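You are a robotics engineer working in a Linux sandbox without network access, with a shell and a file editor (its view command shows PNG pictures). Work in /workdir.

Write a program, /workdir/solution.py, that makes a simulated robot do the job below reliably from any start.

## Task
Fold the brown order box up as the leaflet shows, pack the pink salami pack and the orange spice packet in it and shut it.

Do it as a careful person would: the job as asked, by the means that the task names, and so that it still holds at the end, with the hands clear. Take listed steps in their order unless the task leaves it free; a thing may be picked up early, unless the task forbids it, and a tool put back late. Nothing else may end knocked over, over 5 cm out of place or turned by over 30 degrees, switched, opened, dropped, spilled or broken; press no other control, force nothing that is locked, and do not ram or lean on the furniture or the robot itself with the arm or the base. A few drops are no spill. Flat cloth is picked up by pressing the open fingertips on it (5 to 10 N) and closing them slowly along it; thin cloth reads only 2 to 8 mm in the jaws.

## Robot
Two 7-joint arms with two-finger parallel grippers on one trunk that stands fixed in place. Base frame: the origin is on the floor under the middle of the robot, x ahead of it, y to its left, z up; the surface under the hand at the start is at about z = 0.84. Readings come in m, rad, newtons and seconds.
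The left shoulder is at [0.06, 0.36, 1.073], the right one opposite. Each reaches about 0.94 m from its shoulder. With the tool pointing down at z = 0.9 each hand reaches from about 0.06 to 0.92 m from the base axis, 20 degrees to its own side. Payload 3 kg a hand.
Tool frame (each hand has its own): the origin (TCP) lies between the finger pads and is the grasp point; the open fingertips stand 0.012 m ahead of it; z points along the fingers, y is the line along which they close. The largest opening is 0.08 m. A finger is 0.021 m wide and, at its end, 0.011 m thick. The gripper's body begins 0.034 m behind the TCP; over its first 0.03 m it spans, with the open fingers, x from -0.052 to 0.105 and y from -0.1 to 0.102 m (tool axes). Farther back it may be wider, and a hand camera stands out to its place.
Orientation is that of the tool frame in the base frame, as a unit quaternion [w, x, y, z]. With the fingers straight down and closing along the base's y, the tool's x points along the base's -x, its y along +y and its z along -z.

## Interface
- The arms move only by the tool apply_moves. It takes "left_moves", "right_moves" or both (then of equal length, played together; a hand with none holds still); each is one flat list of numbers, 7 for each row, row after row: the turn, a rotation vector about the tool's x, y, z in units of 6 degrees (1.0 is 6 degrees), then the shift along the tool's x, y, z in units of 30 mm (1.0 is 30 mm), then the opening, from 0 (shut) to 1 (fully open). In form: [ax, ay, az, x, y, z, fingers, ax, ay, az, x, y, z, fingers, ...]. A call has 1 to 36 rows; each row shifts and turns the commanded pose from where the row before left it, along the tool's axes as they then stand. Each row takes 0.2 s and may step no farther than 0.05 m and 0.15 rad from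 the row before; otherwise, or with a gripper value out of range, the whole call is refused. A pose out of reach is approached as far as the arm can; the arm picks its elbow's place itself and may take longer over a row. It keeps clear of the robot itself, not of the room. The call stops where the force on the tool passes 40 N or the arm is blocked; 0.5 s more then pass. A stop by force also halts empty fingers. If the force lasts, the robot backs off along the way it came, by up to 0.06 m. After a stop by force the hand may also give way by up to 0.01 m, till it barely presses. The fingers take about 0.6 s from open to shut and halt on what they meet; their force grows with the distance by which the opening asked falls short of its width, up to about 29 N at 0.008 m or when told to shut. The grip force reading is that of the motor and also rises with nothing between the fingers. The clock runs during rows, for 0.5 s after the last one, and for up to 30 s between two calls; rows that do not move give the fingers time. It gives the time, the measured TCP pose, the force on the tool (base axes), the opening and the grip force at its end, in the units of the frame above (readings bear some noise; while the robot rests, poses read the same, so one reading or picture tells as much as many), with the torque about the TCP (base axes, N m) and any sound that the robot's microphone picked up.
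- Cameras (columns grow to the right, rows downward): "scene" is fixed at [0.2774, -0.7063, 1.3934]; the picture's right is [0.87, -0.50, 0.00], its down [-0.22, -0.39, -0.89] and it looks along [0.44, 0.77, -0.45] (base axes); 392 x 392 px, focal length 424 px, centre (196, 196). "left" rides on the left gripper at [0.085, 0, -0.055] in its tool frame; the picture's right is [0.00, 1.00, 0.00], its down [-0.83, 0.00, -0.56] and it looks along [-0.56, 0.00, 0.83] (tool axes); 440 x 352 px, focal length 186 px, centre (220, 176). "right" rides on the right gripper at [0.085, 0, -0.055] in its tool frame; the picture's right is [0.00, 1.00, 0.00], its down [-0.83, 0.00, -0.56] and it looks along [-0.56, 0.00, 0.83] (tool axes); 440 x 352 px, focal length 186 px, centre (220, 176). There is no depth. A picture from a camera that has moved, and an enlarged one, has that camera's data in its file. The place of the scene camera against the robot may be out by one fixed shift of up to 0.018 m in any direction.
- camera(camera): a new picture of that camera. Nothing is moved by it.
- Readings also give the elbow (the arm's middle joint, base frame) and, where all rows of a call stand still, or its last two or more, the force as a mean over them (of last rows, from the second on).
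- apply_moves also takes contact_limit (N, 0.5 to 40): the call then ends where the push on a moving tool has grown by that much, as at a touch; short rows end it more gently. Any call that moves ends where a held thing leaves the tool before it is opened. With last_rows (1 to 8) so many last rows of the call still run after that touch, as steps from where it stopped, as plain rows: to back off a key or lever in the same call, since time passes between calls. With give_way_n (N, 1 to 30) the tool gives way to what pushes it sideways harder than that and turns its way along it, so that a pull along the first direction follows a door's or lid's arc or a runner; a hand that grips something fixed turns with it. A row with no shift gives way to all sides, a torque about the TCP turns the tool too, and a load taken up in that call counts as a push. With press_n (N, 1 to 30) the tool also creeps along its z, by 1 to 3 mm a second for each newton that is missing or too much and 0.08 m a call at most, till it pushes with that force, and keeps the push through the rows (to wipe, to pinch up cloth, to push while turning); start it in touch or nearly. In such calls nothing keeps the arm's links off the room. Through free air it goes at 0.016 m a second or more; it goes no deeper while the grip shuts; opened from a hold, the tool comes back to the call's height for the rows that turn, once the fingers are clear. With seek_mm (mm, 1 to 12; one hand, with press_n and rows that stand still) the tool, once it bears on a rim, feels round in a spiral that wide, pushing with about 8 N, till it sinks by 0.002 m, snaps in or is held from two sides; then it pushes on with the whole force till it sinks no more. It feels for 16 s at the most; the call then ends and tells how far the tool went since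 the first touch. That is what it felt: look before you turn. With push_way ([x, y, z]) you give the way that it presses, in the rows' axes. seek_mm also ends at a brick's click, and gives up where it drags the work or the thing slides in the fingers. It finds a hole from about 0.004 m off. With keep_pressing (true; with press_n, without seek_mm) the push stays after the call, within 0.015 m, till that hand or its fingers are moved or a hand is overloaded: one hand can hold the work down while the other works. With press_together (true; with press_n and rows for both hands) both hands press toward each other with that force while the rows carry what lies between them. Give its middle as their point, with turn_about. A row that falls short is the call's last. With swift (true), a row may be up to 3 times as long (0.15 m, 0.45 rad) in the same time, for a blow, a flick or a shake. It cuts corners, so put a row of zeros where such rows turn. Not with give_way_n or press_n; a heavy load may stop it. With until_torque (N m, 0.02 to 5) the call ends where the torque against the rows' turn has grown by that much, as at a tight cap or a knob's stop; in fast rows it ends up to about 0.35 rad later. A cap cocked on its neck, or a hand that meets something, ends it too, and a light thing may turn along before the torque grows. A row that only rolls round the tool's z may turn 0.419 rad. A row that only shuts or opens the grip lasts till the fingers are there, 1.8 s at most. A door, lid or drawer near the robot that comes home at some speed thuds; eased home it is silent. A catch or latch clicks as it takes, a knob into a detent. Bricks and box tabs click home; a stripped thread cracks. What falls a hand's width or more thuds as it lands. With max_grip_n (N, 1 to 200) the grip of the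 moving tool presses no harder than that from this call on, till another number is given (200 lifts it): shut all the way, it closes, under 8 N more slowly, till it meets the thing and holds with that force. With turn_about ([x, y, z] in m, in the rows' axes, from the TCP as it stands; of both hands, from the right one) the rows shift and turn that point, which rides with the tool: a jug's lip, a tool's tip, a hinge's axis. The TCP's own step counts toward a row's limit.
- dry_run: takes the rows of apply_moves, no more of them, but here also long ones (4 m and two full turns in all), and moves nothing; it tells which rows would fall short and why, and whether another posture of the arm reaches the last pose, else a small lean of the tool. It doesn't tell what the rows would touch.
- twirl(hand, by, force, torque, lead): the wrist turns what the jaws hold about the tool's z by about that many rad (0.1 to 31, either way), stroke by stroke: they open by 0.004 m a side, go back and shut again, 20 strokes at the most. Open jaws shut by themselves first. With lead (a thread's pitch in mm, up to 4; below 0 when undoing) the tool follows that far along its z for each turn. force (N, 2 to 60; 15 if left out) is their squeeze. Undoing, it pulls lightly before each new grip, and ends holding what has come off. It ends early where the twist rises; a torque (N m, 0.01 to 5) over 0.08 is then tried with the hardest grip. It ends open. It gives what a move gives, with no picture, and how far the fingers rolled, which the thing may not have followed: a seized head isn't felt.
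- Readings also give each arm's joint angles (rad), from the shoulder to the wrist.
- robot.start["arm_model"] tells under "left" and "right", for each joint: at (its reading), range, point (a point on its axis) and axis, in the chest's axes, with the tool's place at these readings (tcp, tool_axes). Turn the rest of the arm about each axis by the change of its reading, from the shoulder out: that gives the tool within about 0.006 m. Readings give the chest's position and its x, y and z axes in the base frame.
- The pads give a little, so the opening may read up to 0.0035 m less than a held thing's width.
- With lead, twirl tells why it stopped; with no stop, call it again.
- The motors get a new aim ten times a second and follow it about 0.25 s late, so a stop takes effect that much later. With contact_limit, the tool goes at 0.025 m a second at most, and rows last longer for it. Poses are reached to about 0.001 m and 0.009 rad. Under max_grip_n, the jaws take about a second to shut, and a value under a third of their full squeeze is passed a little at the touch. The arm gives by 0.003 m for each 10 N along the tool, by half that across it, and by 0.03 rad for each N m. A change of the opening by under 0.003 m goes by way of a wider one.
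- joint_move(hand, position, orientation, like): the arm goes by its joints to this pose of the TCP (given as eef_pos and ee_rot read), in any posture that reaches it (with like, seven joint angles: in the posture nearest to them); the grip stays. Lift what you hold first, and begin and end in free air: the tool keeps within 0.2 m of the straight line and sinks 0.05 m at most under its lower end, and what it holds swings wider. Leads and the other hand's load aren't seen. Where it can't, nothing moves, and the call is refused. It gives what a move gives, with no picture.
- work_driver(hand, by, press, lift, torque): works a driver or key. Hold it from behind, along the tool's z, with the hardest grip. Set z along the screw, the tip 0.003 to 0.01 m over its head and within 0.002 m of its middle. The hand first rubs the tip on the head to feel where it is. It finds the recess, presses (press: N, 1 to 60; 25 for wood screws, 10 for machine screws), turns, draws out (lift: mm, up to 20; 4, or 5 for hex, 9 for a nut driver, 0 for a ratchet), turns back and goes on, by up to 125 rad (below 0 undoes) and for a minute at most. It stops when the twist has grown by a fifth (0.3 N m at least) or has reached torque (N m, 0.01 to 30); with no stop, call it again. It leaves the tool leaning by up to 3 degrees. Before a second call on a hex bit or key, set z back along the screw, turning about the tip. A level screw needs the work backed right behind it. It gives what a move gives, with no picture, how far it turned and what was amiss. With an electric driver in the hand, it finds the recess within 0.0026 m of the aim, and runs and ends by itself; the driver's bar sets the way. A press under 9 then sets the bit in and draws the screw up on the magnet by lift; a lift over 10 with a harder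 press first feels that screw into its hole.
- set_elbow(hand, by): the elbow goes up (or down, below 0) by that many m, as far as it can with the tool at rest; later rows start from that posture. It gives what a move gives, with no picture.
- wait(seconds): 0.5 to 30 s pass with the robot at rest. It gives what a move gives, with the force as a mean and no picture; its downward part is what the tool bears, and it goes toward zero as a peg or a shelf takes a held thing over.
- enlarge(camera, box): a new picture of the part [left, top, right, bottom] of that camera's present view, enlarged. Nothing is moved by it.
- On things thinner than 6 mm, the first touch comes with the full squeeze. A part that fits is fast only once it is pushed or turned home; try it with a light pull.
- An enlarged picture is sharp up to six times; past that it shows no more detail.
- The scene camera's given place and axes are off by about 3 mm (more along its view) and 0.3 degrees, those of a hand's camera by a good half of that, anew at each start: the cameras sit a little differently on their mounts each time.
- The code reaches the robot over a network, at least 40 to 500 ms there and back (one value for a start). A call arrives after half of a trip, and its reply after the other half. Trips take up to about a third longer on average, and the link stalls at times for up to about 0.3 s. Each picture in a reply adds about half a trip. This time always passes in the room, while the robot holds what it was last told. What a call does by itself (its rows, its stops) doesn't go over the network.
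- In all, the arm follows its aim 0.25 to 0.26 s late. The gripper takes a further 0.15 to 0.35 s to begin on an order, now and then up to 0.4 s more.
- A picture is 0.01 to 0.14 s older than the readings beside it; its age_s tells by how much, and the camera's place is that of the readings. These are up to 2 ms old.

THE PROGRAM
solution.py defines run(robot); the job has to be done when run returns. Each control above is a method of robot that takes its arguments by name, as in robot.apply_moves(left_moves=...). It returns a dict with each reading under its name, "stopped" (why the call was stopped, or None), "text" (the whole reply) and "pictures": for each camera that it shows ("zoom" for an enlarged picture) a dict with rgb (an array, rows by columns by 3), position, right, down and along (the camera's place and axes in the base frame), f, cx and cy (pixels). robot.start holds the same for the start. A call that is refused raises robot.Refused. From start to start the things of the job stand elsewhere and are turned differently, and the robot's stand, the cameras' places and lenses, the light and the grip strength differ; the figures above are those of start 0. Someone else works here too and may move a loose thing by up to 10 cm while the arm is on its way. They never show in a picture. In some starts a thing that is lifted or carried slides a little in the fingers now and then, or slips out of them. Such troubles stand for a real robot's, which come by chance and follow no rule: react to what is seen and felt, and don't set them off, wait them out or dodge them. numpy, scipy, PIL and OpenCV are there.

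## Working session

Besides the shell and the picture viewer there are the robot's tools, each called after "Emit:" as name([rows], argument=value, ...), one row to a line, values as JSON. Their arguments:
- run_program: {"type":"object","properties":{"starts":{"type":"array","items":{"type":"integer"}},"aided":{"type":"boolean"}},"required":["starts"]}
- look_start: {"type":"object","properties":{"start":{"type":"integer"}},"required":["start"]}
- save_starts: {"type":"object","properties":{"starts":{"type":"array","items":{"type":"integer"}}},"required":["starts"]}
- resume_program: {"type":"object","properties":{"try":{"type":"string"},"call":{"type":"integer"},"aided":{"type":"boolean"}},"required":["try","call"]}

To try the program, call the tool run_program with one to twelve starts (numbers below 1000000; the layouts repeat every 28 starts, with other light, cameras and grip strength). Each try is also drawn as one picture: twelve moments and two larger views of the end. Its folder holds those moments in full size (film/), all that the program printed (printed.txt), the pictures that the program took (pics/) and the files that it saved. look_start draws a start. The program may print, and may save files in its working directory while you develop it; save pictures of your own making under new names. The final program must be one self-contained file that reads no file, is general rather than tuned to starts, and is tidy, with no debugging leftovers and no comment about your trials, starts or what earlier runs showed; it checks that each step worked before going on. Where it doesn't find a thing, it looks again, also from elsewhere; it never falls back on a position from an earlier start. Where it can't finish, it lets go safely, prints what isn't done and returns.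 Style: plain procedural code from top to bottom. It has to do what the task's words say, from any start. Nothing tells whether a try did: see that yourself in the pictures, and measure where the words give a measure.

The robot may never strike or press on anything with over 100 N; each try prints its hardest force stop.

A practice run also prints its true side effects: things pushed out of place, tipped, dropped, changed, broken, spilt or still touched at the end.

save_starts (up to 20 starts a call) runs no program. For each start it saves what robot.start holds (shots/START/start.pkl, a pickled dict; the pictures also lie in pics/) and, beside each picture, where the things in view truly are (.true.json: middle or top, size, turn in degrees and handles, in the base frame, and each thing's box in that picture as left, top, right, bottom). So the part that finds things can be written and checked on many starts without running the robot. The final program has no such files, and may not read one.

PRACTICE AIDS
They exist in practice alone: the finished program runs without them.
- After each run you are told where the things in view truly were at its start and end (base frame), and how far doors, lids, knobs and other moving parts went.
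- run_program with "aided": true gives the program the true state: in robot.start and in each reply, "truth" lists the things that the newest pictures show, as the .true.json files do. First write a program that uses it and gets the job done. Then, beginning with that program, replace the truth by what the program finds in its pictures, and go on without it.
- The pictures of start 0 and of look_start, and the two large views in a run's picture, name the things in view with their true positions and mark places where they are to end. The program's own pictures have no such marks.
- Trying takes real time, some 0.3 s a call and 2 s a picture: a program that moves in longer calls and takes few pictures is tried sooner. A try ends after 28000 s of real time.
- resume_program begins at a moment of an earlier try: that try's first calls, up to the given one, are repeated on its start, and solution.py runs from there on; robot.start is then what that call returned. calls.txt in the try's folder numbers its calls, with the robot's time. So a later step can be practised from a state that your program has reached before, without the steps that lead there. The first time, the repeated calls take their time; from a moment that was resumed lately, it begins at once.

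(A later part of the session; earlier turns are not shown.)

```bash
cd /workdir; cat dev/p3_motion.py
```

```text
# ---------------------------------------------------------------- moving the hands

def note(reply):
    """Keep a reply's readings and sounds."""
    for hand in BOTH:
        name = NAME[hand]
        if name + '_eef_pos' in reply:
            w, x, y, z = reply[name + '_ee_rot']
            reading[hand] = {'place': np.array(reply[name + '_eef_pos']) * 1000,
                             'axes': Rotation.from_quat([x, y, z, w]).as_matrix(),
                             'opening': reply[name + '_gripper_width'] * 1000,
                             'joints': reply.get(name + '_joint angles'),
                             'force': np.array(reply.get(name + '_mean force', reply[name + '_ft_force']))}
    sounds.extend(line for line in reply['text'].split('\n') if line.startswith('heard'))
    return reply


def resync(hand):
    """Take the hand's aim from its readings; under load the arm stands short of its aim."""
    now = reading[hand]
    give = now['force'] * [0.15, 0.15, 0.4] if np.linalg.norm(now['force']) > 3 else 0
    aim[hand] = (now['place'] - give, now['axes'], aim[hand][2])


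def move(robot, hand, *poses, step=30, swing=7, slack=12, again=True, **options):
    """Take a hand through poses, in straight rows of at most `step` mm and `swing` degrees.

    With a contact limit among the options, it tells whether the hand touched something.
    After a mere jolt to either hand, or when card has slid out from between open fingers,
    it goes on once, more slowly.
    """
    pressing.pop(hand, None)
    rows, goals = [], []
    for number, (place, axes, opening) in enumerate(poses):
        start, start_axes, _ = aim[hand]
        spin = spin_between(start_axes, axes)
        count = int(np.ceil(max(1, np.linalg.norm(place - start) / step, np.linalg.norm(spin) / swing)))
        for k in range(count):
            shift = (place - start) / count @ start_axes @ turned(spin * k / count)
            rows.append([*spin / count / 6, *shift / 30, opening / 80])
            goals.append(number)
        aim[hand] = (place, axes, opening)
    for first in range(0, len(rows), 36):
        numbers = [float(number) for row in rows[first:first + 36] for number in row]
        reply = note(robot.apply_moves(**{NAME[hand] + '_moves': numbers}, **options))
        if reply['stopped']:
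            break
    miss = np.linalg.norm(reading[hand]['place'] - aim[hand][0])
    short = 'out of reach' in reply['text']
    if reply['stopped'] or short:
        resync(hand)
    elif 'press_n' in options:
        axes = aim[hand][1]
        resync(hand)
        aim[hand] = (aim[hand][0], axes, aim[hand][2])
    elif miss > 2 and np.linalg.norm(reading[hand]['force']) < 2.5:
        resync(hand)
    if reply['stopped'] and 'contact_limit' in options:
        return True
    harmless = 'limit at 4[01] N|held thing left' if aim[hand][2] > NARROW else 'limit at 4[01] N'
    halt = re.search(rf'row (\d+) .({NAME[hand]}.*({harmless})|{NAME[-hand]}.*limit at 4\d N)', reply['stopped'] or '')
    if halt and again:
        resync(-hand)
        if -hand in pressing:
            bear_down(robot, -hand, pressing[-hand])
        rest = poses[goals[first + int(halt[1]) - 1]:]
        return move(robot, hand, *rest, step=step / 2, swing=swing, slack=slack, again=False, **options)
    require(not reply['stopped'], f"the {NAME[hand]} hand was stopped: {reply['stopped']}")
    require(not short or miss < slack, f'the {NAME[hand]} hand cannot reach its place')
    return False


def sink_to(robot, hand, pose):
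    """Come down to a pose just over the counter, in steps that take out what the arm misses it by."""
    for _ in range(4):
        resync(hand)
        above = reading[hand]['place'][2] - pose[0][2]
        if above < 0.45:
            break
        move(robot, hand, backed_off(pose, 0, 0.3 * above - 0.2))


def swing_to(robot, hand, pose, posture):
    """Go to a pose by the joints, in the arm's posture that is nearest to the given one."""
    x, y, z, w = Rotation.from_matrix(pose[1]).as_quat().tolist()
    note(robot.joint_move(hand=NAME[hand], position=(pose[0] / 1000).tolist(), orientation=[w, x, y, z], like=posture))
    resync(hand)


def grip(robot, hand, opening, **options):
    move(robot, hand, (*aim[hand][:2], opening), **options)


def push(robot, hand, force, way, *poses, **options):
    """Run through poses, or stand, while pushing steadily along `way` of the box frame."""
    way = (rot_z(state['yaw']) @ way @ aim[hand][1]).tolist()
    move(robot, hand, *(poses or [aim[hand]] * 8), press_n=force, push_way=way, **options)


def push_till_felt(robot, hand, force, way, **options):
    for _ in range(4):
        push(robot, hand, force, way, **options)
        if -reading[hand]['force'] @ rot_z(state['yaw']) @ way > 0.6 * force:
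            return
    raise Failed(f'the {NAME[hand]} hand did not meet the card')


def bear_down(robot, hand, force):
    """Press down, and keep pressing while the other hand works."""
    push_till_felt(robot, hand, force, -UP, keep_pressing=True)
    pressing[hand] = force


def ease_off(robot, hand):
    resync(hand)
    move(robot, hand, (reading[hand]['place'], *aim[hand][1:]))


def pinch(robot, hand, what):
    grip(robot, hand, 0, max_grip_n=200)
    require(0.8 < reading[hand]['opening'] < 6, f'the {NAME[hand]} hand did not get hold of the {what}')


def carry(robot, hand, goal):
    """Slide the box, which the hand holds, to a goal (x, y, yaw) on the counter."""
    place, axes, opening = aim[hand]
    point, axes = to_box(place), rot_z(-state['yaw']) @ axes
    state.update(zip(('x', 'y', 'yaw'), goal))
    move(robot, hand, put(point, axes, opening, (0, 0, 0)), step=10, swing=3.5)


# ---------------------------------------------------------------- looking

def view_pose(target, azimuth, distance, height):
    """The pose whose camera has `target` in the clear part of its picture, from that side and height."""
    eye = target + [distance * cos(azimuth), distance * sin(azimuth), height]
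    axes = tool(azimuth, bearing([height, distance]) - 20)
    return eye - axes @ CAMERA_PLACE, axes, 80


def go_near(robot, hand, pose):
    """Take a free hand to a high pose, or as near to it as the arm reaches with ease, in a plain posture."""
    place, axes, opening = pose
    across, aside, along = (place - [*SHOULDER[hand], SHOULDER_HEIGHT]) @ axes - [0, 0, 210]
    too_far = max(0, np.hypot(np.hypot(across, aside) - 88, along) - 660)
    inward = axes @ [across, aside, along] / np.linalg.norm([across, aside, along]) * [1, 1, 0]
    resync(hand)
    move(robot, hand, (place - too_far * inward, axes, opening), step=45, swing=8, slack=60)
    joints = reading[hand]['joints']
    if abs(joints[0]) > 0.6 or abs(joints[2]) > 1.5 or joints[5] < 0.3:
        slew = hand * np.radians(bearing((place - 210 * axes[:, 2])[:2] - SHOULDER[hand]))
        roll = (slew - hand * np.radians(bearing(axes[:, 1]) - 90) + np.pi) % (2 * np.pi) - np.pi
        with suppress(robot.Refused):
            swing_to(robot, hand, aim[hand], [float(slew / 2), 0.1, float(slew / 2), joints[3], 0, 1.3, float(roll)])


def take_view(robot, hand, pose=None):
    if pose is not None:
        go_near(robot, hand, pose)
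    return make_view(note(robot.camera(camera=NAME[hand]))['pictures'][NAME[hand]], hand)


def watch_pose(hand, height=320):
    """Where a hand waits, high on its own side of the box, with the whole box in sight."""
    azimuth = min(150, state['yaw'] + 90 - 90 * hand)
    return view_pose(put([0, 20, 60], np.eye(3), spot=(0, 0, 0))[0], azimuth, 280, height)


def park(robot, hand):
    """Take a hand out of the other one's way, to before its own shoulder."""
    place = [*SHOULDER[hand], scene['height'] + 300] + rot_z(scene['bearing']) @ [370, -162 * hand, 0]
    go_near(robot, hand, (place, tool(180 + scene['bearing']), 80))


def look(robot, hands, expected=None, height=320):
    """Withdraw the given hands and measure the box with their cameras."""
    fit_box([take_view(robot, hand, watch_pose(hand, height)) for hand in hands], expected or {})


def blank_middle():
    return put([0, BLANK_MIDDLE.imag, 0], np.eye(3), spot=(0, 0, 0))[0]


def look_at_blank(robot):
    views = [take_view(robot, LEFT, view_pose(blank_middle(), 180 + scene['bearing'], 150, 380))]
    search_place(views, range(-60, 61, 6))
    fit_box(views, {})


def find_blank(robot):
    """Find the flat blank: from where the hands stand, else from above several places."""
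    tries = [(LEFT, None), (RIGHT, None)]
    tries += [(LEFT, view_pose(np.array([x, y, scene['height']]), 180, 150, 400))
              for x, y in ((650, 250), (650, 0), (600, 500), (350, 650))]
    for hand, pose in tries:
        try:
            if pose:
                park(robot, RIGHT)
            views = [take_view(robot, hand, pose)]
            search_place(views, range(-180, 180, 8))
            fit_edges(views, {'x': 30, 'y': 30, 'yaw': 10})
            if covered(views) > 0.85:
                return
        except Failed:
            continue
    raise Failed('the flat box was not found')


def search_packet(robot, hand, name):
    """Look down on where a packet was last seen, then about the right of the box; gives the packets seen with it."""
    places = [scene[name]] if name in scene else []
    places += [box_origin()[:2] + rot_z(scene['bearing'])[:2, :2] @ shift
               for shift in ((0, -380), (0, -520), (0, -220), (0, -80))]
    for place in places:
        found = find_packets(take_view(robot, hand, view_pose(np.array([*place, scene['height']]), 200, 60, 320)))
        if name in found:
            return found
    raise Failed(f'the {name} was not found')


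def feel_counter_top(robot):
    axes = rot_z(-state['yaw']) @ tool(180)
    move(robot, LEFT, put([-30, 0, 60], axes), put([-30, 0, 15], axes), step=45)
    push_till_felt(robot, LEFT, 6, -UP)
    scene['height'] = reading[LEFT]['place'][2] - 12 - CARD
    move(robot, LEFT, shifted(LEFT, [0, 0, 100]))


def feel_counter_edge(robot, hand, target):
    """Where the counter's edge crosses the line from the robot toward a place on it, well before the shoulder."""
    way = rot_z(min(bearing(target), 36))[:, 0]
    axes = tool(bearing(-way))
    start = way * max(440, np.linalg.norm(target) - 260) + (scene['height'] + 12) * UP
    move(robot, hand, (start + 110 * UP, axes, NARROW), (start + 15 * UP, axes, NARROW), step=45)
    require(not move(robot, hand, (start - 10 * UP, axes, NARROW), contact_limit=8), 'the counter is too near')
    require(move(robot, hand, (start - 10 * UP + 220 * way, axes, NARROW), contact_limit=8), 'the counter is too far')
    push_till_felt(robot, hand, 5, way @ rot_z(state['yaw']))
    touch = reading[hand]['place'] + 8 * way
    move(robot, hand, (touch - 30 * way, axes, NARROW), (touch - 30 * way + 200 * UP, axes, NARROW), step=45)
    return touch[:2]


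def find_leaflet(robot, tray):
    """The near left corner of the leaflet, which stands behind the tray and is known by its brown drawings.

    If it shows from nowhere, all the room behind the tray is kept clear.
    """
    frame = rot_z(scene['bearing'])
    for along in (30, 110, -50):
        target = [*tray, scene['height']] + frame @ [90, along, 0]
        view = take_view(robot, RIGHT, view_pose(target, 180 + scene['bearing'], 170, 330))
        box_mask = cv2.dilate(silhouette(view, state), np.ones((11, 11), np.uint8))
        drawings = [unproject(view, pixels, 55) @ frame for pixels in blobs(view['card'] & ~box_mask, 150)]
        low = [points for points in drawings
               if 200 < points[:, 0].min() - scene['edge'] < 320 and points[:, 1].max() < scene['tray'][1] + 380]
        if low:
            leftmost = max(low, key=lambda points: points[:, 1].max())
            return np.array([leftmost[:, 0].min() - 5, leftmost[:, 1].max() + 50])
    return np.array([scene['edge'] + 240, scene['tray'][1] + 300])


def survey(robot):
    """Find the blank, the packets on their tray, the counter's top and edge, and the leaflet."""
    find_blank(robot)
    found = find_packets(take_view(robot, RIGHT))
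    for name in PACKETS:
        if name not in found:
            found.update(search_packet(robot, RIGHT, name))
        scene[name] = found[name][0]
    tray = np.mean([scene[name] for name in PACKETS], axis=0)
    park(robot, RIGHT)
    look_at_blank(robot)
    feel_counter_top(robot)
    left = feel_counter_edge(robot, LEFT, 0.8 * box_origin()[:2] + 0.2 * tray)
    park(robot, LEFT)
    right = feel_counter_edge(robot, RIGHT, tray)
    scene['bearing'] = bearing(left - right) - 90
    frame = rot_z(scene['bearing'])[:2, :2]
    scene['edge'], scene['tray'] = left @ frame[:, 0], tray @ frame
    scene['leaflet'] = find_leaflet(robot, tray)
    park(robot, RIGHT)


def calibrate(robot):
    """Measure how the cameras sit on the hands, from views of the flat blank from several sides."""
    views = []
    for hand, distance, azimuths in ((RIGHT, 230, (215, 255, 295)), (LEFT, 150, (225, 160, 95))):
        park(robot, -hand)
        for azimuth in azimuths:
            views.append(take_view(robot, hand, view_pose(blank_middle(), azimuth + scene['bearing'], distance, 330)))
    go_near(robot, LEFT, watch_pose(LEFT))
    mounts = {('mount', hand, k): 2.5 if k < 3 else 0.3 for hand in BOTH for k in range(6)}
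    fit_edges(views, {'x': 20, 'y': 20, 'yaw': 10, 'blur': 1, **mounts})
    require(covered(views) > 0.8, 'the flat box does not look as it should')
```

```bash
cd /workdir; cat dev/p4_steps.py
```

```text
# ---------------------------------------------------------------- laying the blank ready

def counter_goal(inward, along, yaw):
    """The (x, y, yaw) of a place given from the counter's edge."""
    x, y, _ = rot_z(scene['bearing']) @ [scene['edge'] + inward, along, 0]
    return x, y, yaw + scene['bearing']


def work_line(tray_room):
    """How far along the counter the box is worked on: clear of tray and leaflet, within both arms' reach."""
    shoulder = SHOULDER[RIGHT] @ rot_z(scene['bearing'])[:2, :2]
    within_reach = shoulder[1] + np.sqrt(max(0, 745 ** 2 - (scene['edge'] + 70 - shoulder[0]) ** 2))
    return max(scene['tray'][1] + tray_room, scene['leaflet'][1] + 10, within_reach)


def slanting():
    """Whether the counter runs away from the right arm so steeply that no one place on it suits both hands."""
    return scene['bearing'] > 15


def work_place(tray_room, worker=None):
    """Where the box is worked on, square to the counter.

    On a slanting counter it is turned square to the robot for a given hand's work: close to edge and tray
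    for the right hand, which else falls short, and farther in for the left one, which else is cramped.
    """
    if not (worker and slanting()):
        return counter_goal(np.clip(578 - scene['edge'], 58, 80), work_line(tray_room), -90)
    corner = 88 * sin(scene['bearing']) + 46 * cos(scene['bearing'])
    inward, along = (corner - 6, 230) if worker == RIGHT else (corner + 46, 305)
    return counter_goal(inward, scene['tray'][1] + along, -90 - scene['bearing'])


def crowding(points, ahead=0, beside=0):
    """How far points on the counter come into the room of the tray or, with some margins, of the leaflet."""
    points = points * unit(-scene['bearing'])
    tray = 125 - np.abs(points - complex(*scene['tray']))
    leaflet = np.minimum(points.real + ahead - scene['leaflet'][0], scene['leaflet'][1] + beside - points.imag) + 10
    return np.maximum(0, np.maximum(tray, leaflet))


def danger(place, yaw):
    """How far the flat blank crowds other things, or is too near to falling off the counter."""
    outline = place[..., None] + RIM_PLACE[::12] @ [1, 1j, 0] * unit(yaw)[..., None]
    inward = ((place + BLANK_MIDDLE * unit(yaw)) * unit(-scene['bearing'])).real - scene['edge']
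    return crowding(outline).max(-1) + np.maximum(0, 60 - inward)


def slid(place, yaw, edge, way, length):
    """The blank's place and yaw after a finger has pushed at a point of its edge."""
    moment = (np.conj(edge - BLANK_MIDDLE) * way).imag
    travel = length / (1 + (moment / BLANK_RADIUS) ** 2)
    turn = np.degrees(travel * moment / BLANK_RADIUS ** 2)
    return place + BLANK_MIDDLE * (unit(yaw) - unit(yaw + turn)) + way * travel * unit(yaw + turn / 2), yaw + turn


def misplacement(place, yaw, goal):
    shift = place + BLANK_MIDDLE * unit(yaw) - complex(*goal[:2]) - BLANK_MIDDLE * unit(goal[2])
    return np.hypot(np.abs(shift), 2.5 * (yaw - goal[2]))


def choose_push(place, yaw, goal, useless):
    """The first push (edge point, way, length) of the best row of pushes toward the goal, or None."""
    best, least = None, misplacement(place, yaw, goal) - 4
    places, yaws, firsts = np.array([place]), np.array([yaw]), None
    for depth in range(6):
        after, turned_to = slid(places[:, None, None], yaws[:, None, None], PUSH_EDGES[:, None], PUSH_WAYS[:, None], PUSH_LENGTHS)
        finger = after + (PUSH_EDGES - 22 * PUSH_WAYS)[:, None] * unit(turned_to)
        dangers = danger(after, turned_to)
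        reach = np.abs(finger - complex(*SHOULDER[LEFT]))
        allowed = ((reach > 290) & (reach < 790) & (crowding(finger, 20, 100) == 0)
                   & (np.abs(turned_to - turned_to[..., :1]) < 35) & (dangers < dangers[..., :1] + 1))
        allowed[:, np.isin(PUSH_EDGES, useless)] = False
        pushes = np.argwhere(np.logical_and.accumulate(allowed, axis=2) & (PUSH_LENGTHS > 0))
        if not len(pushes):
            break
        places, yaws = after[tuple(pushes.T)], turned_to[tuple(pushes.T)]
        firsts = firsts[pushes[:, 0]] if depth else pushes[:, 1:]
        costs = misplacement(places, yaws, goal) + 2 * dangers[tuple(pushes.T)] + 9 * depth
        order = np.argsort(costs)
        if costs[order[0]] < least:
            (point, length), least = firsts[order[0]], costs[order[0]]
            best = PUSH_EDGES[point], PUSH_WAYS[point], PUSH_LENGTHS[length]
        cells = np.round(np.c_[places.real / 25, places.imag / 25, yaws / 8])[order]
        kept = order[np.sort(np.unique(cells, axis=0, return_index=True)[1])[:120]]
        places, yaws, firsts = places[kept], yaws[kept], firsts[kept]
    return best


def push_blank(robot, edge, way, length):
    place, yaw = complex(state['x'], state['y']), state['yaw']

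    def finger(travel, gap, height=CARD / 2):
        now, turned_to = slid(place, yaw, edge, way, travel)
        normal = way * unit(turned_to)
        slant = turned_to + np.angle(way, deg=True) - scene['bearing']
        point = now + edge * unit(turned_to) - normal * (gap + 9 * abs(cos(slant)) + FLANK * abs(sin(slant)))
        droop = np.interp(scene['edge'] - (point * unit(-scene['bearing'])).real, (25, 90), (0, 12))
        return np.array([point.real, point.imag, scene['height'] + height - droop + 12]), tool(180 + scene['bearing']), NARROW

    move(robot, LEFT, finger(0, 11, 40), finger(0, 11, 7), step=45)
    sink_to(robot, LEFT, finger(0, 11))
    move(robot, LEFT, *[finger(travel, 0) for travel in np.linspace(0, length, length // 12 + 2)],
         finger(length, 0), finger(length, 6, 3), finger(length, 8, 40))
    place, yaw = slid(place, yaw, edge, way, length)
    state.update(x=place.real, y=place.imag, yaw=yaw)


def ready_place():
    """Where the flat blank is to lie: turned so far that the left hand reaches beyond its tuck."""
    for yaw in range(-52, -27, 4):
        goal = counter_goal(62, work_line(320), yaw)
        wrist = complex(*goal[:2]) + (-45 + 313j) * unit(goal[2])
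        if abs(wrist - complex(*SHOULDER[LEFT])) < 760:
            break
    return goal


def lay_blank_ready(robot):
    """Push the blank by its edges to where both hands reach what they need of it."""
    goal, before, chosen, useless = ready_place(), None, None, []
    for _ in range(20):
        look_at_blank(robot)
        state['yaw'] = (state['yaw'] - goal[2] + 180) % 360 - 180 + goal[2]
        place = complex(state['x'], state['y'])
        useless = useless + [chosen[0]] if chosen and misplacement(place, state['yaw'], before) < 3 else []
        before = state['x'], state['y'], state['yaw']
        off = misplacement(place, state['yaw'], goal)
        chosen = off > 20 and choose_push(place, state['yaw'], goal, useless)
        if not chosen:
            break
        with suppress(Failed):
            push_blank(robot, *chosen)
    require(off < 45, 'the flat box could not be laid ready')


# ---------------------------------------------------------------- back and front wall

def hold_base(robot, u, v):
    axes = tool(-90, 25)
    move(robot, RIGHT, put([u, v, 30], axes, NARROW, (9, 0, 12)), put([u, v, 16], axes, NARROW, (9, 0, 12)), step=20)
    bear_down(robot, RIGHT, 24)


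def lift_edge(robot, hand, force, way, arc, axis, stages):
    """Lift a flat flap by pushing against its edge while rising along `arc`, a function of the angle."""
    push_till_felt(robot, hand, force, way)
    for first, last in zip(stages, stages[1:]):
        angles = np.linspace(first, last, int((last - first) / 2.3) + 2)[1:]
        push(robot, hand, force, turned((first + 5) * np.array(axis)) @ way,
             *[shifted(hand, arc(angle) - arc(first)) for angle in angles])


def lift_lid_end(robot):
    """Bend the back wall up a little, so that a finger gets under the far end of the lid."""
    edge, way = np.array([-100, 181.8, 0]), np.array([0.33, -0.944, 0])

    def arc(angle):
        return np.array([0, 135.4 * cos(angle), 135.4 * sin(angle)])

    def finger(point):
        return put(point, tool(199), NARROW, (0, -FLANK, 12))

    move(robot, LEFT, finger(edge - 10 * way + 60 * UP), finger(edge - 10 * way + 7 * UP), step=40)
    sink_to(robot, LEFT, finger(edge - 10 * way + UP))
    lift_edge(robot, LEFT, 8, way, arc, (1, 0, 0), (0, 14, 42))
    low = edge + arc(12) - arc(0)
    move(robot, LEFT, *[shifted(LEFT, arc(angle) - arc(42) - (42 - angle) / 7 * way) for angle in np.linspace(38.5, 14, 8)],
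         finger(low - 7 * way), finger(low - 13 * way), finger(low - 30 * way + 50 * UP))


def tuck_pinch_pose(back_wall, lid, tuck, opening=0, rise=0, lean=0):
    """The fingers on the end of the tuck, in line with it, for these angles of the three creases."""
    point = (lid_hinge(back_wall) + rot_x(back_wall + lid) @ [-45, 89.7, 0]
             + rot_x(back_wall + lid + tuck) @ [0, 45, 0] + rise * UP)
    return put(point, rot_x(back_wall + lid + tuck - 90) @ tool(180, lean), opening, (0, 0, 0))


def fold_back_wall(robot):
    """Raise the back wall with the lid on it, and fold it far over so that it stays up."""
    def scoop(angle, radius, opening=80):
        point = [-45, 46.4 + radius * cos(angle), radius * sin(angle)]
        return put(point, rot_x(-20) @ tool(180), opening, (0, opening / 2, 0))

    go_near(robot, RIGHT, put([120, -40, 230], tool(-90, 10)))
    swing_to(robot, RIGHT, put([52, -30, 150], tool(-90, 25)), [-0.1, 0.8, 0.85, 1.6, -1, 0.7, 0.3])
    if card_point('tuck', 0, 251)[2] < 25:
        hold_base(robot, -14, -8)
        look(robot, [LEFT])
        lift_lid_end(robot)
        ease_off(robot, RIGHT)
        move(robot, RIGHT, shifted(RIGHT, [0, 0, 25]), step=8)
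    hold_base(robot, 52, -20)
    look(robot, [LEFT], {'back wall': max(12, state['back wall'])})
    require(card_point('tuck', 0, 251)[2] > 22, 'the lid did not come up off the counter')

    now = bearing(card_point('tuck', 0, 251)[1:] - [46.4, 0])
    move(robot, LEFT, scoop(now + 15, 244), scoop(now, 222), step=40)
    move(robot, LEFT, scoop(now - 7.5, 212), step=15)
    move(robot, LEFT, *[scoop(angle, 202, np.interp(angle, (50, 75), (80, 24))) for angle in np.arange(now - 7.5, 85, 3.3)])
    move(robot, LEFT, scoop(88, 195, 24), step=12)
    move(robot, LEFT, tuck_pinch_pose(83, 10, 3, 24), step=12)
    state.update({'back wall': 83, 'lid': 3, 'tuck': 1})
    pinch(robot, LEFT, 'tuck')
    move(robot, RIGHT, shifted(RIGHT, [0, -10, 20]), shifted(RIGHT, [70, -55, 55]), shifted(RIGHT, [150, -170, 130]), step=40)
    if slanting():      # the fold would bring the left wrist too near to its shoulder
        park(robot, RIGHT)
        carry(robot, LEFT, counter_goal(62, scene['tray'][1] + 280, -42))

    for first, last, lid, tuck in ((90, 110, 12, 10), (110, 130, 10, 6), (130, 148, 5, 0), (148, 120, 3, 0), (120, 81, 3, 0)):
        angles = np.linspace(first, last, abs(last - first) // 5 + 2)[1:]
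        move(robot, LEFT, *[tuck_pinch_pose(angle, lid, tuck, rise=1) for angle in angles], step=48, swing=8)
    done.add('back wall folded')
    drag_to_edge(robot)


def edge_place():
    """Where the front wall sticks out over the counter's edge; on a slant, so that the right wrist stays bent."""
    turn = scene['bearing'] / 4
    return counter_goal(53 + 62 * sin(turn), work_line(340) + 5, -90 - turn)


def drag_to_edge(robot):
    """Drag the blank by its tuck till the front wall sticks out over the counter's edge, and let go."""
    carry(robot, LEFT, counter_goal(60, work_line(340) + 25, (state['yaw'] - scene['bearing'] - 90) / 2))
    carry(robot, LEFT, edge_place())
    grip(robot, LEFT, 56)
    move(robot, LEFT, backed_off(aim[LEFT], 50))
    look(robot, BOTH, {'back wall': 66})


def inset(u, v):
    """How far a place of the box frame lies in from the counter's edge."""
    return (put([u, v, 0], np.eye(3), spot=(0, 0, 0))[0] @ rot_z(scene['bearing']))[0] - scene['edge']


def raise_back_wall(robot):
    if 'back wall folded' not in done:
        fold_back_wall(robot)
    for _ in range(2):
        if -20 < inset(62, -46.4) < 22 and abs(state['yaw'] - edge_place()[2]) < 12:
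            break
        pose = tuck_pinch_pose(state['back wall'], state['lid'], state['tuck'], 50)
        move(robot, LEFT, backed_off(pose, 50, 30), backed_off(pose, 40), pose)
        pinch(robot, LEFT, 'tuck')
        move(robot, LEFT, tuck_pinch_pose(81, 3, 0, rise=1), step=12)
        drag_to_edge(robot)
    require(state['back wall'] > 50, 'the back wall does not stay up')
    require(-20 < inset(62, -46.4) < 22, "the front wall does not stick out over the counter's edge")


def front_pinch_pose(side, u, lean, angle, opening=0, rise=0):
    """The fingers on the front wall's upper edge, near one of its ends."""
    point = [side * u, -46.4 - 50 * cos(angle), 1.5 + 50 * sin(angle) + rise]
    return put(point, rot_x(90 - angle) @ tool(90 - 90 * side, lean), opening, (0, 0, 0))


def turn_up_front_wall(robot):
    """Pinch the front wall where it sticks out, turn it up, and slide the blank back onto the counter."""
    def wall(angle, opening=0, rise=0):
        return front_pinch_pose(RIGHT, 62, 12, angle, opening, rise)

    grip(robot, RIGHT, 40)
    swing_to(robot, RIGHT, backed_off(wall(0, 40), 45, 120), [0.91, 0.74, 0.26, 2.08, -2.06, 1.57, 1.19])
    move(robot, RIGHT, backed_off(wall(0, 40), 45), step=40)
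    move(robot, RIGHT, wall(0, 40), step=15)
    pinch(robot, RIGHT, 'front wall')
    state['front wall'] = 44
    move(robot, RIGHT, *[wall(angle) for angle in np.linspace(0, 94, 19)[1:]])
    move(robot, RIGHT, *[wall(angle, rise=0.5) for angle in (88, 82, 75, 68)])
    carry(robot, RIGHT, work_place(340, LEFT))
    if not slanting():      # there the wrist would come too near to the left shoulder
        move(robot, RIGHT, wall(61), wall(54))
    grip(robot, RIGHT, 60 if slanting() else 40)
    move(robot, RIGHT, backed_off(aim[RIGHT], 40), backed_off(aim[RIGHT], 40, 60))
    look(robot, BOTH, {'front wall': 44})


def fold_front_wall(robot):
    """Raise the front wall, and push it far over so that it stays upright."""
    def finger(angle, radius=50, gap=0):
        point = [-20, -46.4 - gap, 1.5] + rot_x(-angle) @ [0, -radius, -1.5]
        return put(point, tool(-90), NARROW, (-9, 0, 12))

    if state['front wall'] < 25:
        turn_up_front_wall(robot)
        require(state['front wall'] > 25, 'the front wall did not come up')
    holder = tool(0, 25)
    move(robot, RIGHT, put([145, 0, 90], holder, 72), put([145, 0, 30], holder, 72), step=40)
    move(robot, RIGHT, put([145, 0, 12], holder, 72, (9, 0, 12)), step=20)
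    bear_down(robot, RIGHT, 30)

    now = np.interp(state['front wall'], (40, 90), (20, 90))
    move(robot, LEFT, finger(80, 110, 50), finger(now, 50, 14), step=40)
    move(robot, LEFT, *[finger(angle) for angle in np.linspace(now, 130, 22)], step=8)
    move(robot, LEFT, *[finger(angle) for angle in np.linspace(130, 146, 6)])
    push(robot, LEFT, 28, np.array([0, 0.4, -0.92]), *[aim[LEFT]] * 12)
    move(robot, LEFT, *[finger(angle) for angle in np.linspace(150, 80, 19)])
    move(robot, LEFT, finger(75, 50, 10), shifted(LEFT, [-80, -20, 70]))
    ease_off(robot, RIGHT)
    move(robot, RIGHT, shifted(RIGHT, [20, 0, 80]))
    look(robot, BOTH, {'front wall': 84, ('front ear', LEFT): -9, ('front ear', RIGHT): -9})
    require(state['front wall'] > 77, 'the front wall does not stay upright')


# ---------------------------------------------------------------- the side walls

def hold_front_wall(robot, hand):
    """Pinch the front wall, and hold the box down by it."""
    u, lean = (62, 34) if hand == LEFT else (56, 28)
    pose = front_pinch_pose(hand, u, lean, state['front wall'], 32)
    move(robot, hand, backed_off(pose, 60, 60), backed_off(pose, 45), step=40)
    move(robot, hand, pose, step=15)
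    pinch(robot, hand, 'front wall')
    move(robot, hand, front_pinch_pose(hand, u, lean, 88, rise=0.5))
    state['front wall'] = 88
    if slanting():
        carry(robot, hand, work_place(240, -hand))
    bear_down(robot, hand, 12)


def release(robot, hand, opening):
    ease_off(robot, hand)
    grip(robot, hand, opening)
    move(robot, hand, backed_off(aim[hand], 60))


def fold_back_ear(robot, side):
    """Push the ear in by its outer corner, then stroke it against the back wall."""
    wall = state['back wall']
    pushed_wall, leans = (max(76, wall), (28, 28, 25, 18, 15)) if side == RIGHT else (88, (20, 20, 14, 8, 8))

    def corner(ear, wall, yaw, lean, gap):
        point = [0, 46.4, 1.5] + rot_x(wall) @ [side * (84.9 + 42.6 * cos(ear)), 42, 42.6 * sin(ear)]
        return put(point, tool(-90 + side * yaw, lean), 80, (3, side * (54 + gap), 4))

    def stroke(u, gap):
        point = [side * u, 44.9 + 38 * cos(wall) / sin(wall) - gap, 38]
        return put(point, tool(-90, leans[4]), 64, (-9, side * 46, 12))

    start = corner(0, wall, 45, leans[0], 10)
    move(robot, side, backed_off(start, 70, 30), backed_off(start, 40), step=40)
    move(robot, side, start, step=15)
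    move(robot, side, corner(0, wall, 45, leans[0], -2), corner(12, pushed_wall, 42, leans[1], -2),
         corner(30, pushed_wall, 25, leans[2], -2), corner(55, (pushed_wall + wall) / 2, 5, leans[3], 0), step=6, swing=4.5)
    move(robot, side, stroke(100, 20), stroke(86, 26), stroke(68, 28), stroke(55, 19), stroke(49, 9), step=8)
    move(robot, side, stroke(55, 20), stroke(68, 29), stroke(86, 31), step=6)
    move(robot, side, stroke(106, 29), backed_off(stroke(106, 29), 60), step=20)


def fold_front_ear(robot, side):
    """Push the ear in from the front and stroke it against the front wall, keeping well away from its crease."""
    def finger(u, v, z=36):
        return put([side * u, v, z], tool(-90), 48, (9, side * 38, 12))

    move(robot, side, finger(108, -92, 100), finger(108, -92))
    stroke = [finger(108, -45), finger(103, -29), finger(88, -25), finger(72, -25), finger(59, -30), finger(52, -37)]
    require(not move(robot, side, *stroke, step=8, contact_limit=15), 'the front ear jammed')
    move(robot, side, finger(64, -32), finger(92, -32), step=7)
    move(robot, side, finger(110, -32), finger(130, -31, 70))


def lift_side(robot, side):
    """Bend the end of the side strip up, so that a finger gets under it."""
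    def arc(angle):
        return np.array([side * 64 * cos(angle), 0, 64 * sin(angle) + min(9, 0.45 * angle)])

    def finger(z):
        return put([side * 224, -24, z], tool(-90), NARROW, (0, side * FLANK, 12))

    move(robot, side, finger(60), step=40)
    move(robot, side, finger(7))
    sink_to(robot, side, finger(1.2))
    lift_edge(robot, side, 6, np.array([-side, 0, 0]), arc, (0, -side, 0), (0, 12, 28, 45))
    move(robot, side, *[shifted(side, arc(angle) - arc(45)) for angle in (38, 30, 22)])
    move(robot, side, shifted(side, [side * 15, 0, 0]))


def raise_side(robot, side, low):
    """Scoop the side strip up against the ears, from the height `low`, and bend its end over them."""
    def finger(u, z, opening=80, lean=20):
        return put([side * u, -22, z], rot_y(side * lean) @ tool(-90), opening, (0, -side * opening / 2, 12))

    move(robot, side, finger(232, 60), finger(230, low), finger(214, low), step=20)
    angles = np.arange(10, 91, 4)
    move(robot, side, *[finger(84.3 + radius * cos(angle), radius * sin(angle) - 11, np.interp(angle, (40, 90), (80, 40)))
                        for angle, radius in zip(angles, np.interp(angles, (8, 30), (128, 123)))])
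    move(robot, side, *[finger(88 + 46 * cos(angle), 63 + 46 * sin(angle), 36, angle / 6) for angle in range(100, 171, 10)])
    move(robot, side, finger(52, 92, 36, 28), finger(100, 102, 40), finger(160, 100, 40), step=12)


def wall_pose(side, z, opening, lean=0):
    """The fingers astride a side wall."""
    return put([side * 85, -12, z], tool(-90, lean), opening)


def roll_side(robot, side, lean):
    """Roll the inner wall down over the ears with one finger."""
    def finger(u, z, opening=64):
        return put([side * u, -12, z], tool(-90, lean), opening, (0, side * opening / 2, 12))

    move(robot, side, finger(190, 135), finger(190, 94), step=40)
    move(robot, side, finger(150, 94), finger(110, 97), finger(75, 92), finger(63, 78), finger(61, 54), step=8)
    move(robot, side, finger(61, 53, 48), finger(61, 53, 32), finger(61, 50, 32), step=4)
    move(robot, side, finger(62, 40, 30), finger(64, 28, 28), finger(68, 26, 24), step=6)


def squeeze_side(robot, side, lean):
    """Squeeze the double wall together. Where its tab sticks on the base, easing the grip lets it go on."""
    move(robot, side, wall_pose(side, 23 + 0.3 * lean, 0, lean), step=2, max_grip_n=200)
    for _ in range(8):
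        grip(robot, side, 0, max_grip_n=200)
        if reading[side]['opening'] < 10.3:
            break
        move(robot, side, *[aim[side]] * 4, max_grip_n=3)
    require(7 < reading[side]['opening'] < 12, 'the inner wall did not roll in')
    state.update({('outer wall', side): 90, ('wall top', side): 70, ('inner wall', side): 110})


def click_home(robot, side, heard_before):
    """Slide the lightly closed fingers down the double wall till its tab clicks into the base."""
    move(robot, side, *[aim[side]] * 4, max_grip_n=5)
    for force in (12, 20, 30, 30):
        if not any('click' in sound for sound in sounds[heard_before:]):
            push(robot, side, force, -UP)
    require(any('click' in sound for sound in sounds[heard_before:]), "the side wall's tab did not click home")
    locked = [(name, side) for name in ('front ear', 'back ear', 'outer wall', 'wall top', 'inner wall')]
    state.update(dict.fromkeys(locked, 90))
    done.update(locked)
    ease_off(robot, side)
    grip(robot, side, 24, max_grip_n=200)


def seat_side_wall(robot, side):
    """Press a side wall fully home with the palm."""
    move(robot, side, wall_pose(side, 30, 24), step=15)
    move(robot, side, wall_pose(side, 21, 24), step=5)
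    push_till_felt(robot, side, 25, -UP)


def raise_outer_wall(robot, side):
    """Fold in a side's ears and raise its strip, while the other hand holds the front wall."""
    hold_front_wall(robot, -side)
    look(robot, [side])
    if state['outer wall', side] > 20:
        return
    ears = {('back ear', side): 80, ('front ear', side): 85}
    fold_back_ear(robot, side)
    fold_front_ear(robot, side)
    look(robot, [side], {'back wall': state['back wall'] - 10 * (side == RIGHT), **ears})
    require(all(state[ear] > 30 for ear in ears), 'the ears do not stay folded in')
    state.update(ears)
    done.update(ears)
    sticks_out = inset(side * 214, -12) < -25
    if not sticks_out:
        lift_side(robot, side)
    raise_side(robot, side, -18 if sticks_out else 7)
    held = {key: state[key] for key in ('x', 'y', 'yaw')}
    look(robot, [side], {('outer wall', side): 46, ('wall top', side): 33})
    state.update(held)
    require(state['outer wall', side] > 20, 'the side wall did not come up')


def behind_tuck_pose(angle, radius=203, gap=0):
    """The left hand's far finger behind the end of the upright lid."""
    point = [-45, 46.4 + radius * cos(angle) + gap, 1.5 + radius * sin(angle)]
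    return put(point, tool(180, 20), 48, (0, 24, 0))


def hold_back_wall_upright(robot):
    """Change the left hand's hold from the front wall to the tuck; the right one steadies the box meanwhile.

    The back ear passes under the side wall's top only while that is still open.
    """
    def strip(z):
        return put([130, -8, z], tool(-90, 10), 80, (0, 0, 0))

    if state['inner wall', RIGHT] < 70:
        move(robot, RIGHT, strip(175), strip(135), step=40)
        move(robot, RIGHT, strip(92), step=15)
        pinch(robot, RIGHT, 'side strip')
    else:
        move(robot, RIGHT, wall_pose(RIGHT, 130, 50, 10), wall_pose(RIGHT, 27, 50, 10), step=20)
        grip(robot, RIGHT, 0)
    release(robot, LEFT, 48)
    go_near(robot, LEFT, watch_pose(LEFT))
    now = bearing(card_point('tuck', 0, 251)[1:] - [46.4, 1.5])
    move(robot, LEFT, behind_tuck_pose(now + 18, 260), behind_tuck_pose(now, 240), behind_tuck_pose(now, 204, 22), step=40)
    move(robot, LEFT, *[behind_tuck_pose(angle) for angle in np.linspace(now, 92, 18)])
    move(robot, LEFT, tuck_pinch_pose(88, 8, 4, 24, lean=20), step=8)
    pinch(robot, LEFT, 'tuck')
    bear_down(robot, LEFT, 5)
    release(robot, RIGHT, 80)
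    look(robot, [RIGHT], {'back wall': 88, 'lid': 8, 'tuck': 4})
    require(state['back wall'] > 81, 'the back wall did not come upright')


def build_right_side(robot):
    if ('inner wall', RIGHT) in done:
        return
    raise_outer_wall(robot, RIGHT)
    goal = work_place(240, RIGHT)
    if np.hypot(*box_origin()[:2] - goal[:2]) > 15:
        ease_off(robot, LEFT)
        carry(robot, LEFT, goal)
        bear_down(robot, LEFT, 12)
        look(robot, [RIGHT])
    hold_back_wall_upright(robot)
    heard_before = len(sounds)
    roll_side(robot, RIGHT, 10)
    squeeze_side(robot, RIGHT, 10)
    click_home(robot, RIGHT, heard_before)
    ease_off(robot, LEFT)
    grip(robot, LEFT, 48)
    move(robot, LEFT, shifted(LEFT, [0, 22, 0]), step=8)
    seat_side_wall(robot, RIGHT)
    grip(robot, RIGHT, 0)
    bear_down(robot, RIGHT, 16)
    state.update({'back wall': 83, 'lid': 3, 'tuck': 1})


def take_side_wall(robot, side, worker=None):
    """Hold the box by a side wall, leaning clear of the wing and the other arm, unless the hand does so already."""
    if reading[side]['force'][2] < 8:
        lean = np.interp(state['y'], (70, 170), (30, 38)) if side == RIGHT else 16
        pose = put([side * 85, -24, 63], tool(-90, lean), 30, (0, 0, -16))
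        move(robot, side, backed_off(pose, 60, 60), backed_off(pose, 50), step=40)
        move(robot, side, pose, step=12)
        grip(robot, side, 0, max_grip_n=200)
        require(7 < reading[side]['opening'] < 13, f'the {NAME[side]} hand did not get hold of the side wall')
        if slanting():
            carry(robot, side, work_place(240, worker))
        bear_down(robot, side, 14)


def open_lid_wide(robot):
    """Bend the lid back out of the way, with the left hand astride the tuck."""
    def finger(angle, beyond=0):
        radius, lean = np.interp(angle, (0, 70), (108, 125)) + beyond, np.interp(angle, (0, 70), (12, 0))
        point = [-45, 52 + radius * cos(angle), 64 + radius * sin(angle)]
        return put(point, rot_x(lean) @ tool(180, 20), 56, (0, -28, 12))

    if slanting():
        release(robot, LEFT, 48)
        release(robot, RIGHT, 30)
        look(robot, BOTH)
    if reading[RIGHT]['force'][2] < 8:
        take_side_wall(robot, RIGHT)
        move(robot, LEFT, finger(lid_elevation() + 12, 65), step=40)
    start = lid_elevation() + 12
    move(robot, LEFT, finger(start), step=10)
    for first, last in ((start, 40), (40, -8), (-8, 60)):
        move(robot, LEFT, *[finger(angle) for angle in np.linspace(first, last, 17)[1:]])
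    move(robot, LEFT, shifted(LEFT, [-150, -60, 40]))
    release(robot, RIGHT, 30)
    look(robot, BOTH, {'lid': -45})
    require(state['lid'] < -25, 'the lid does not stay open')


def build_left_side(robot):
    if ('inner wall', LEFT) in done:
        return
    raise_outer_wall(robot, LEFT)
    heard_before = len(sounds)
    roll_side(robot, LEFT, 0)
    squeeze_side(robot, LEFT, 0)
    click_home(robot, LEFT, heard_before)
    seat_side_wall(robot, LEFT)
    release(robot, LEFT, 24)
    release(robot, RIGHT, 32)
    look(robot, BOTH)
```

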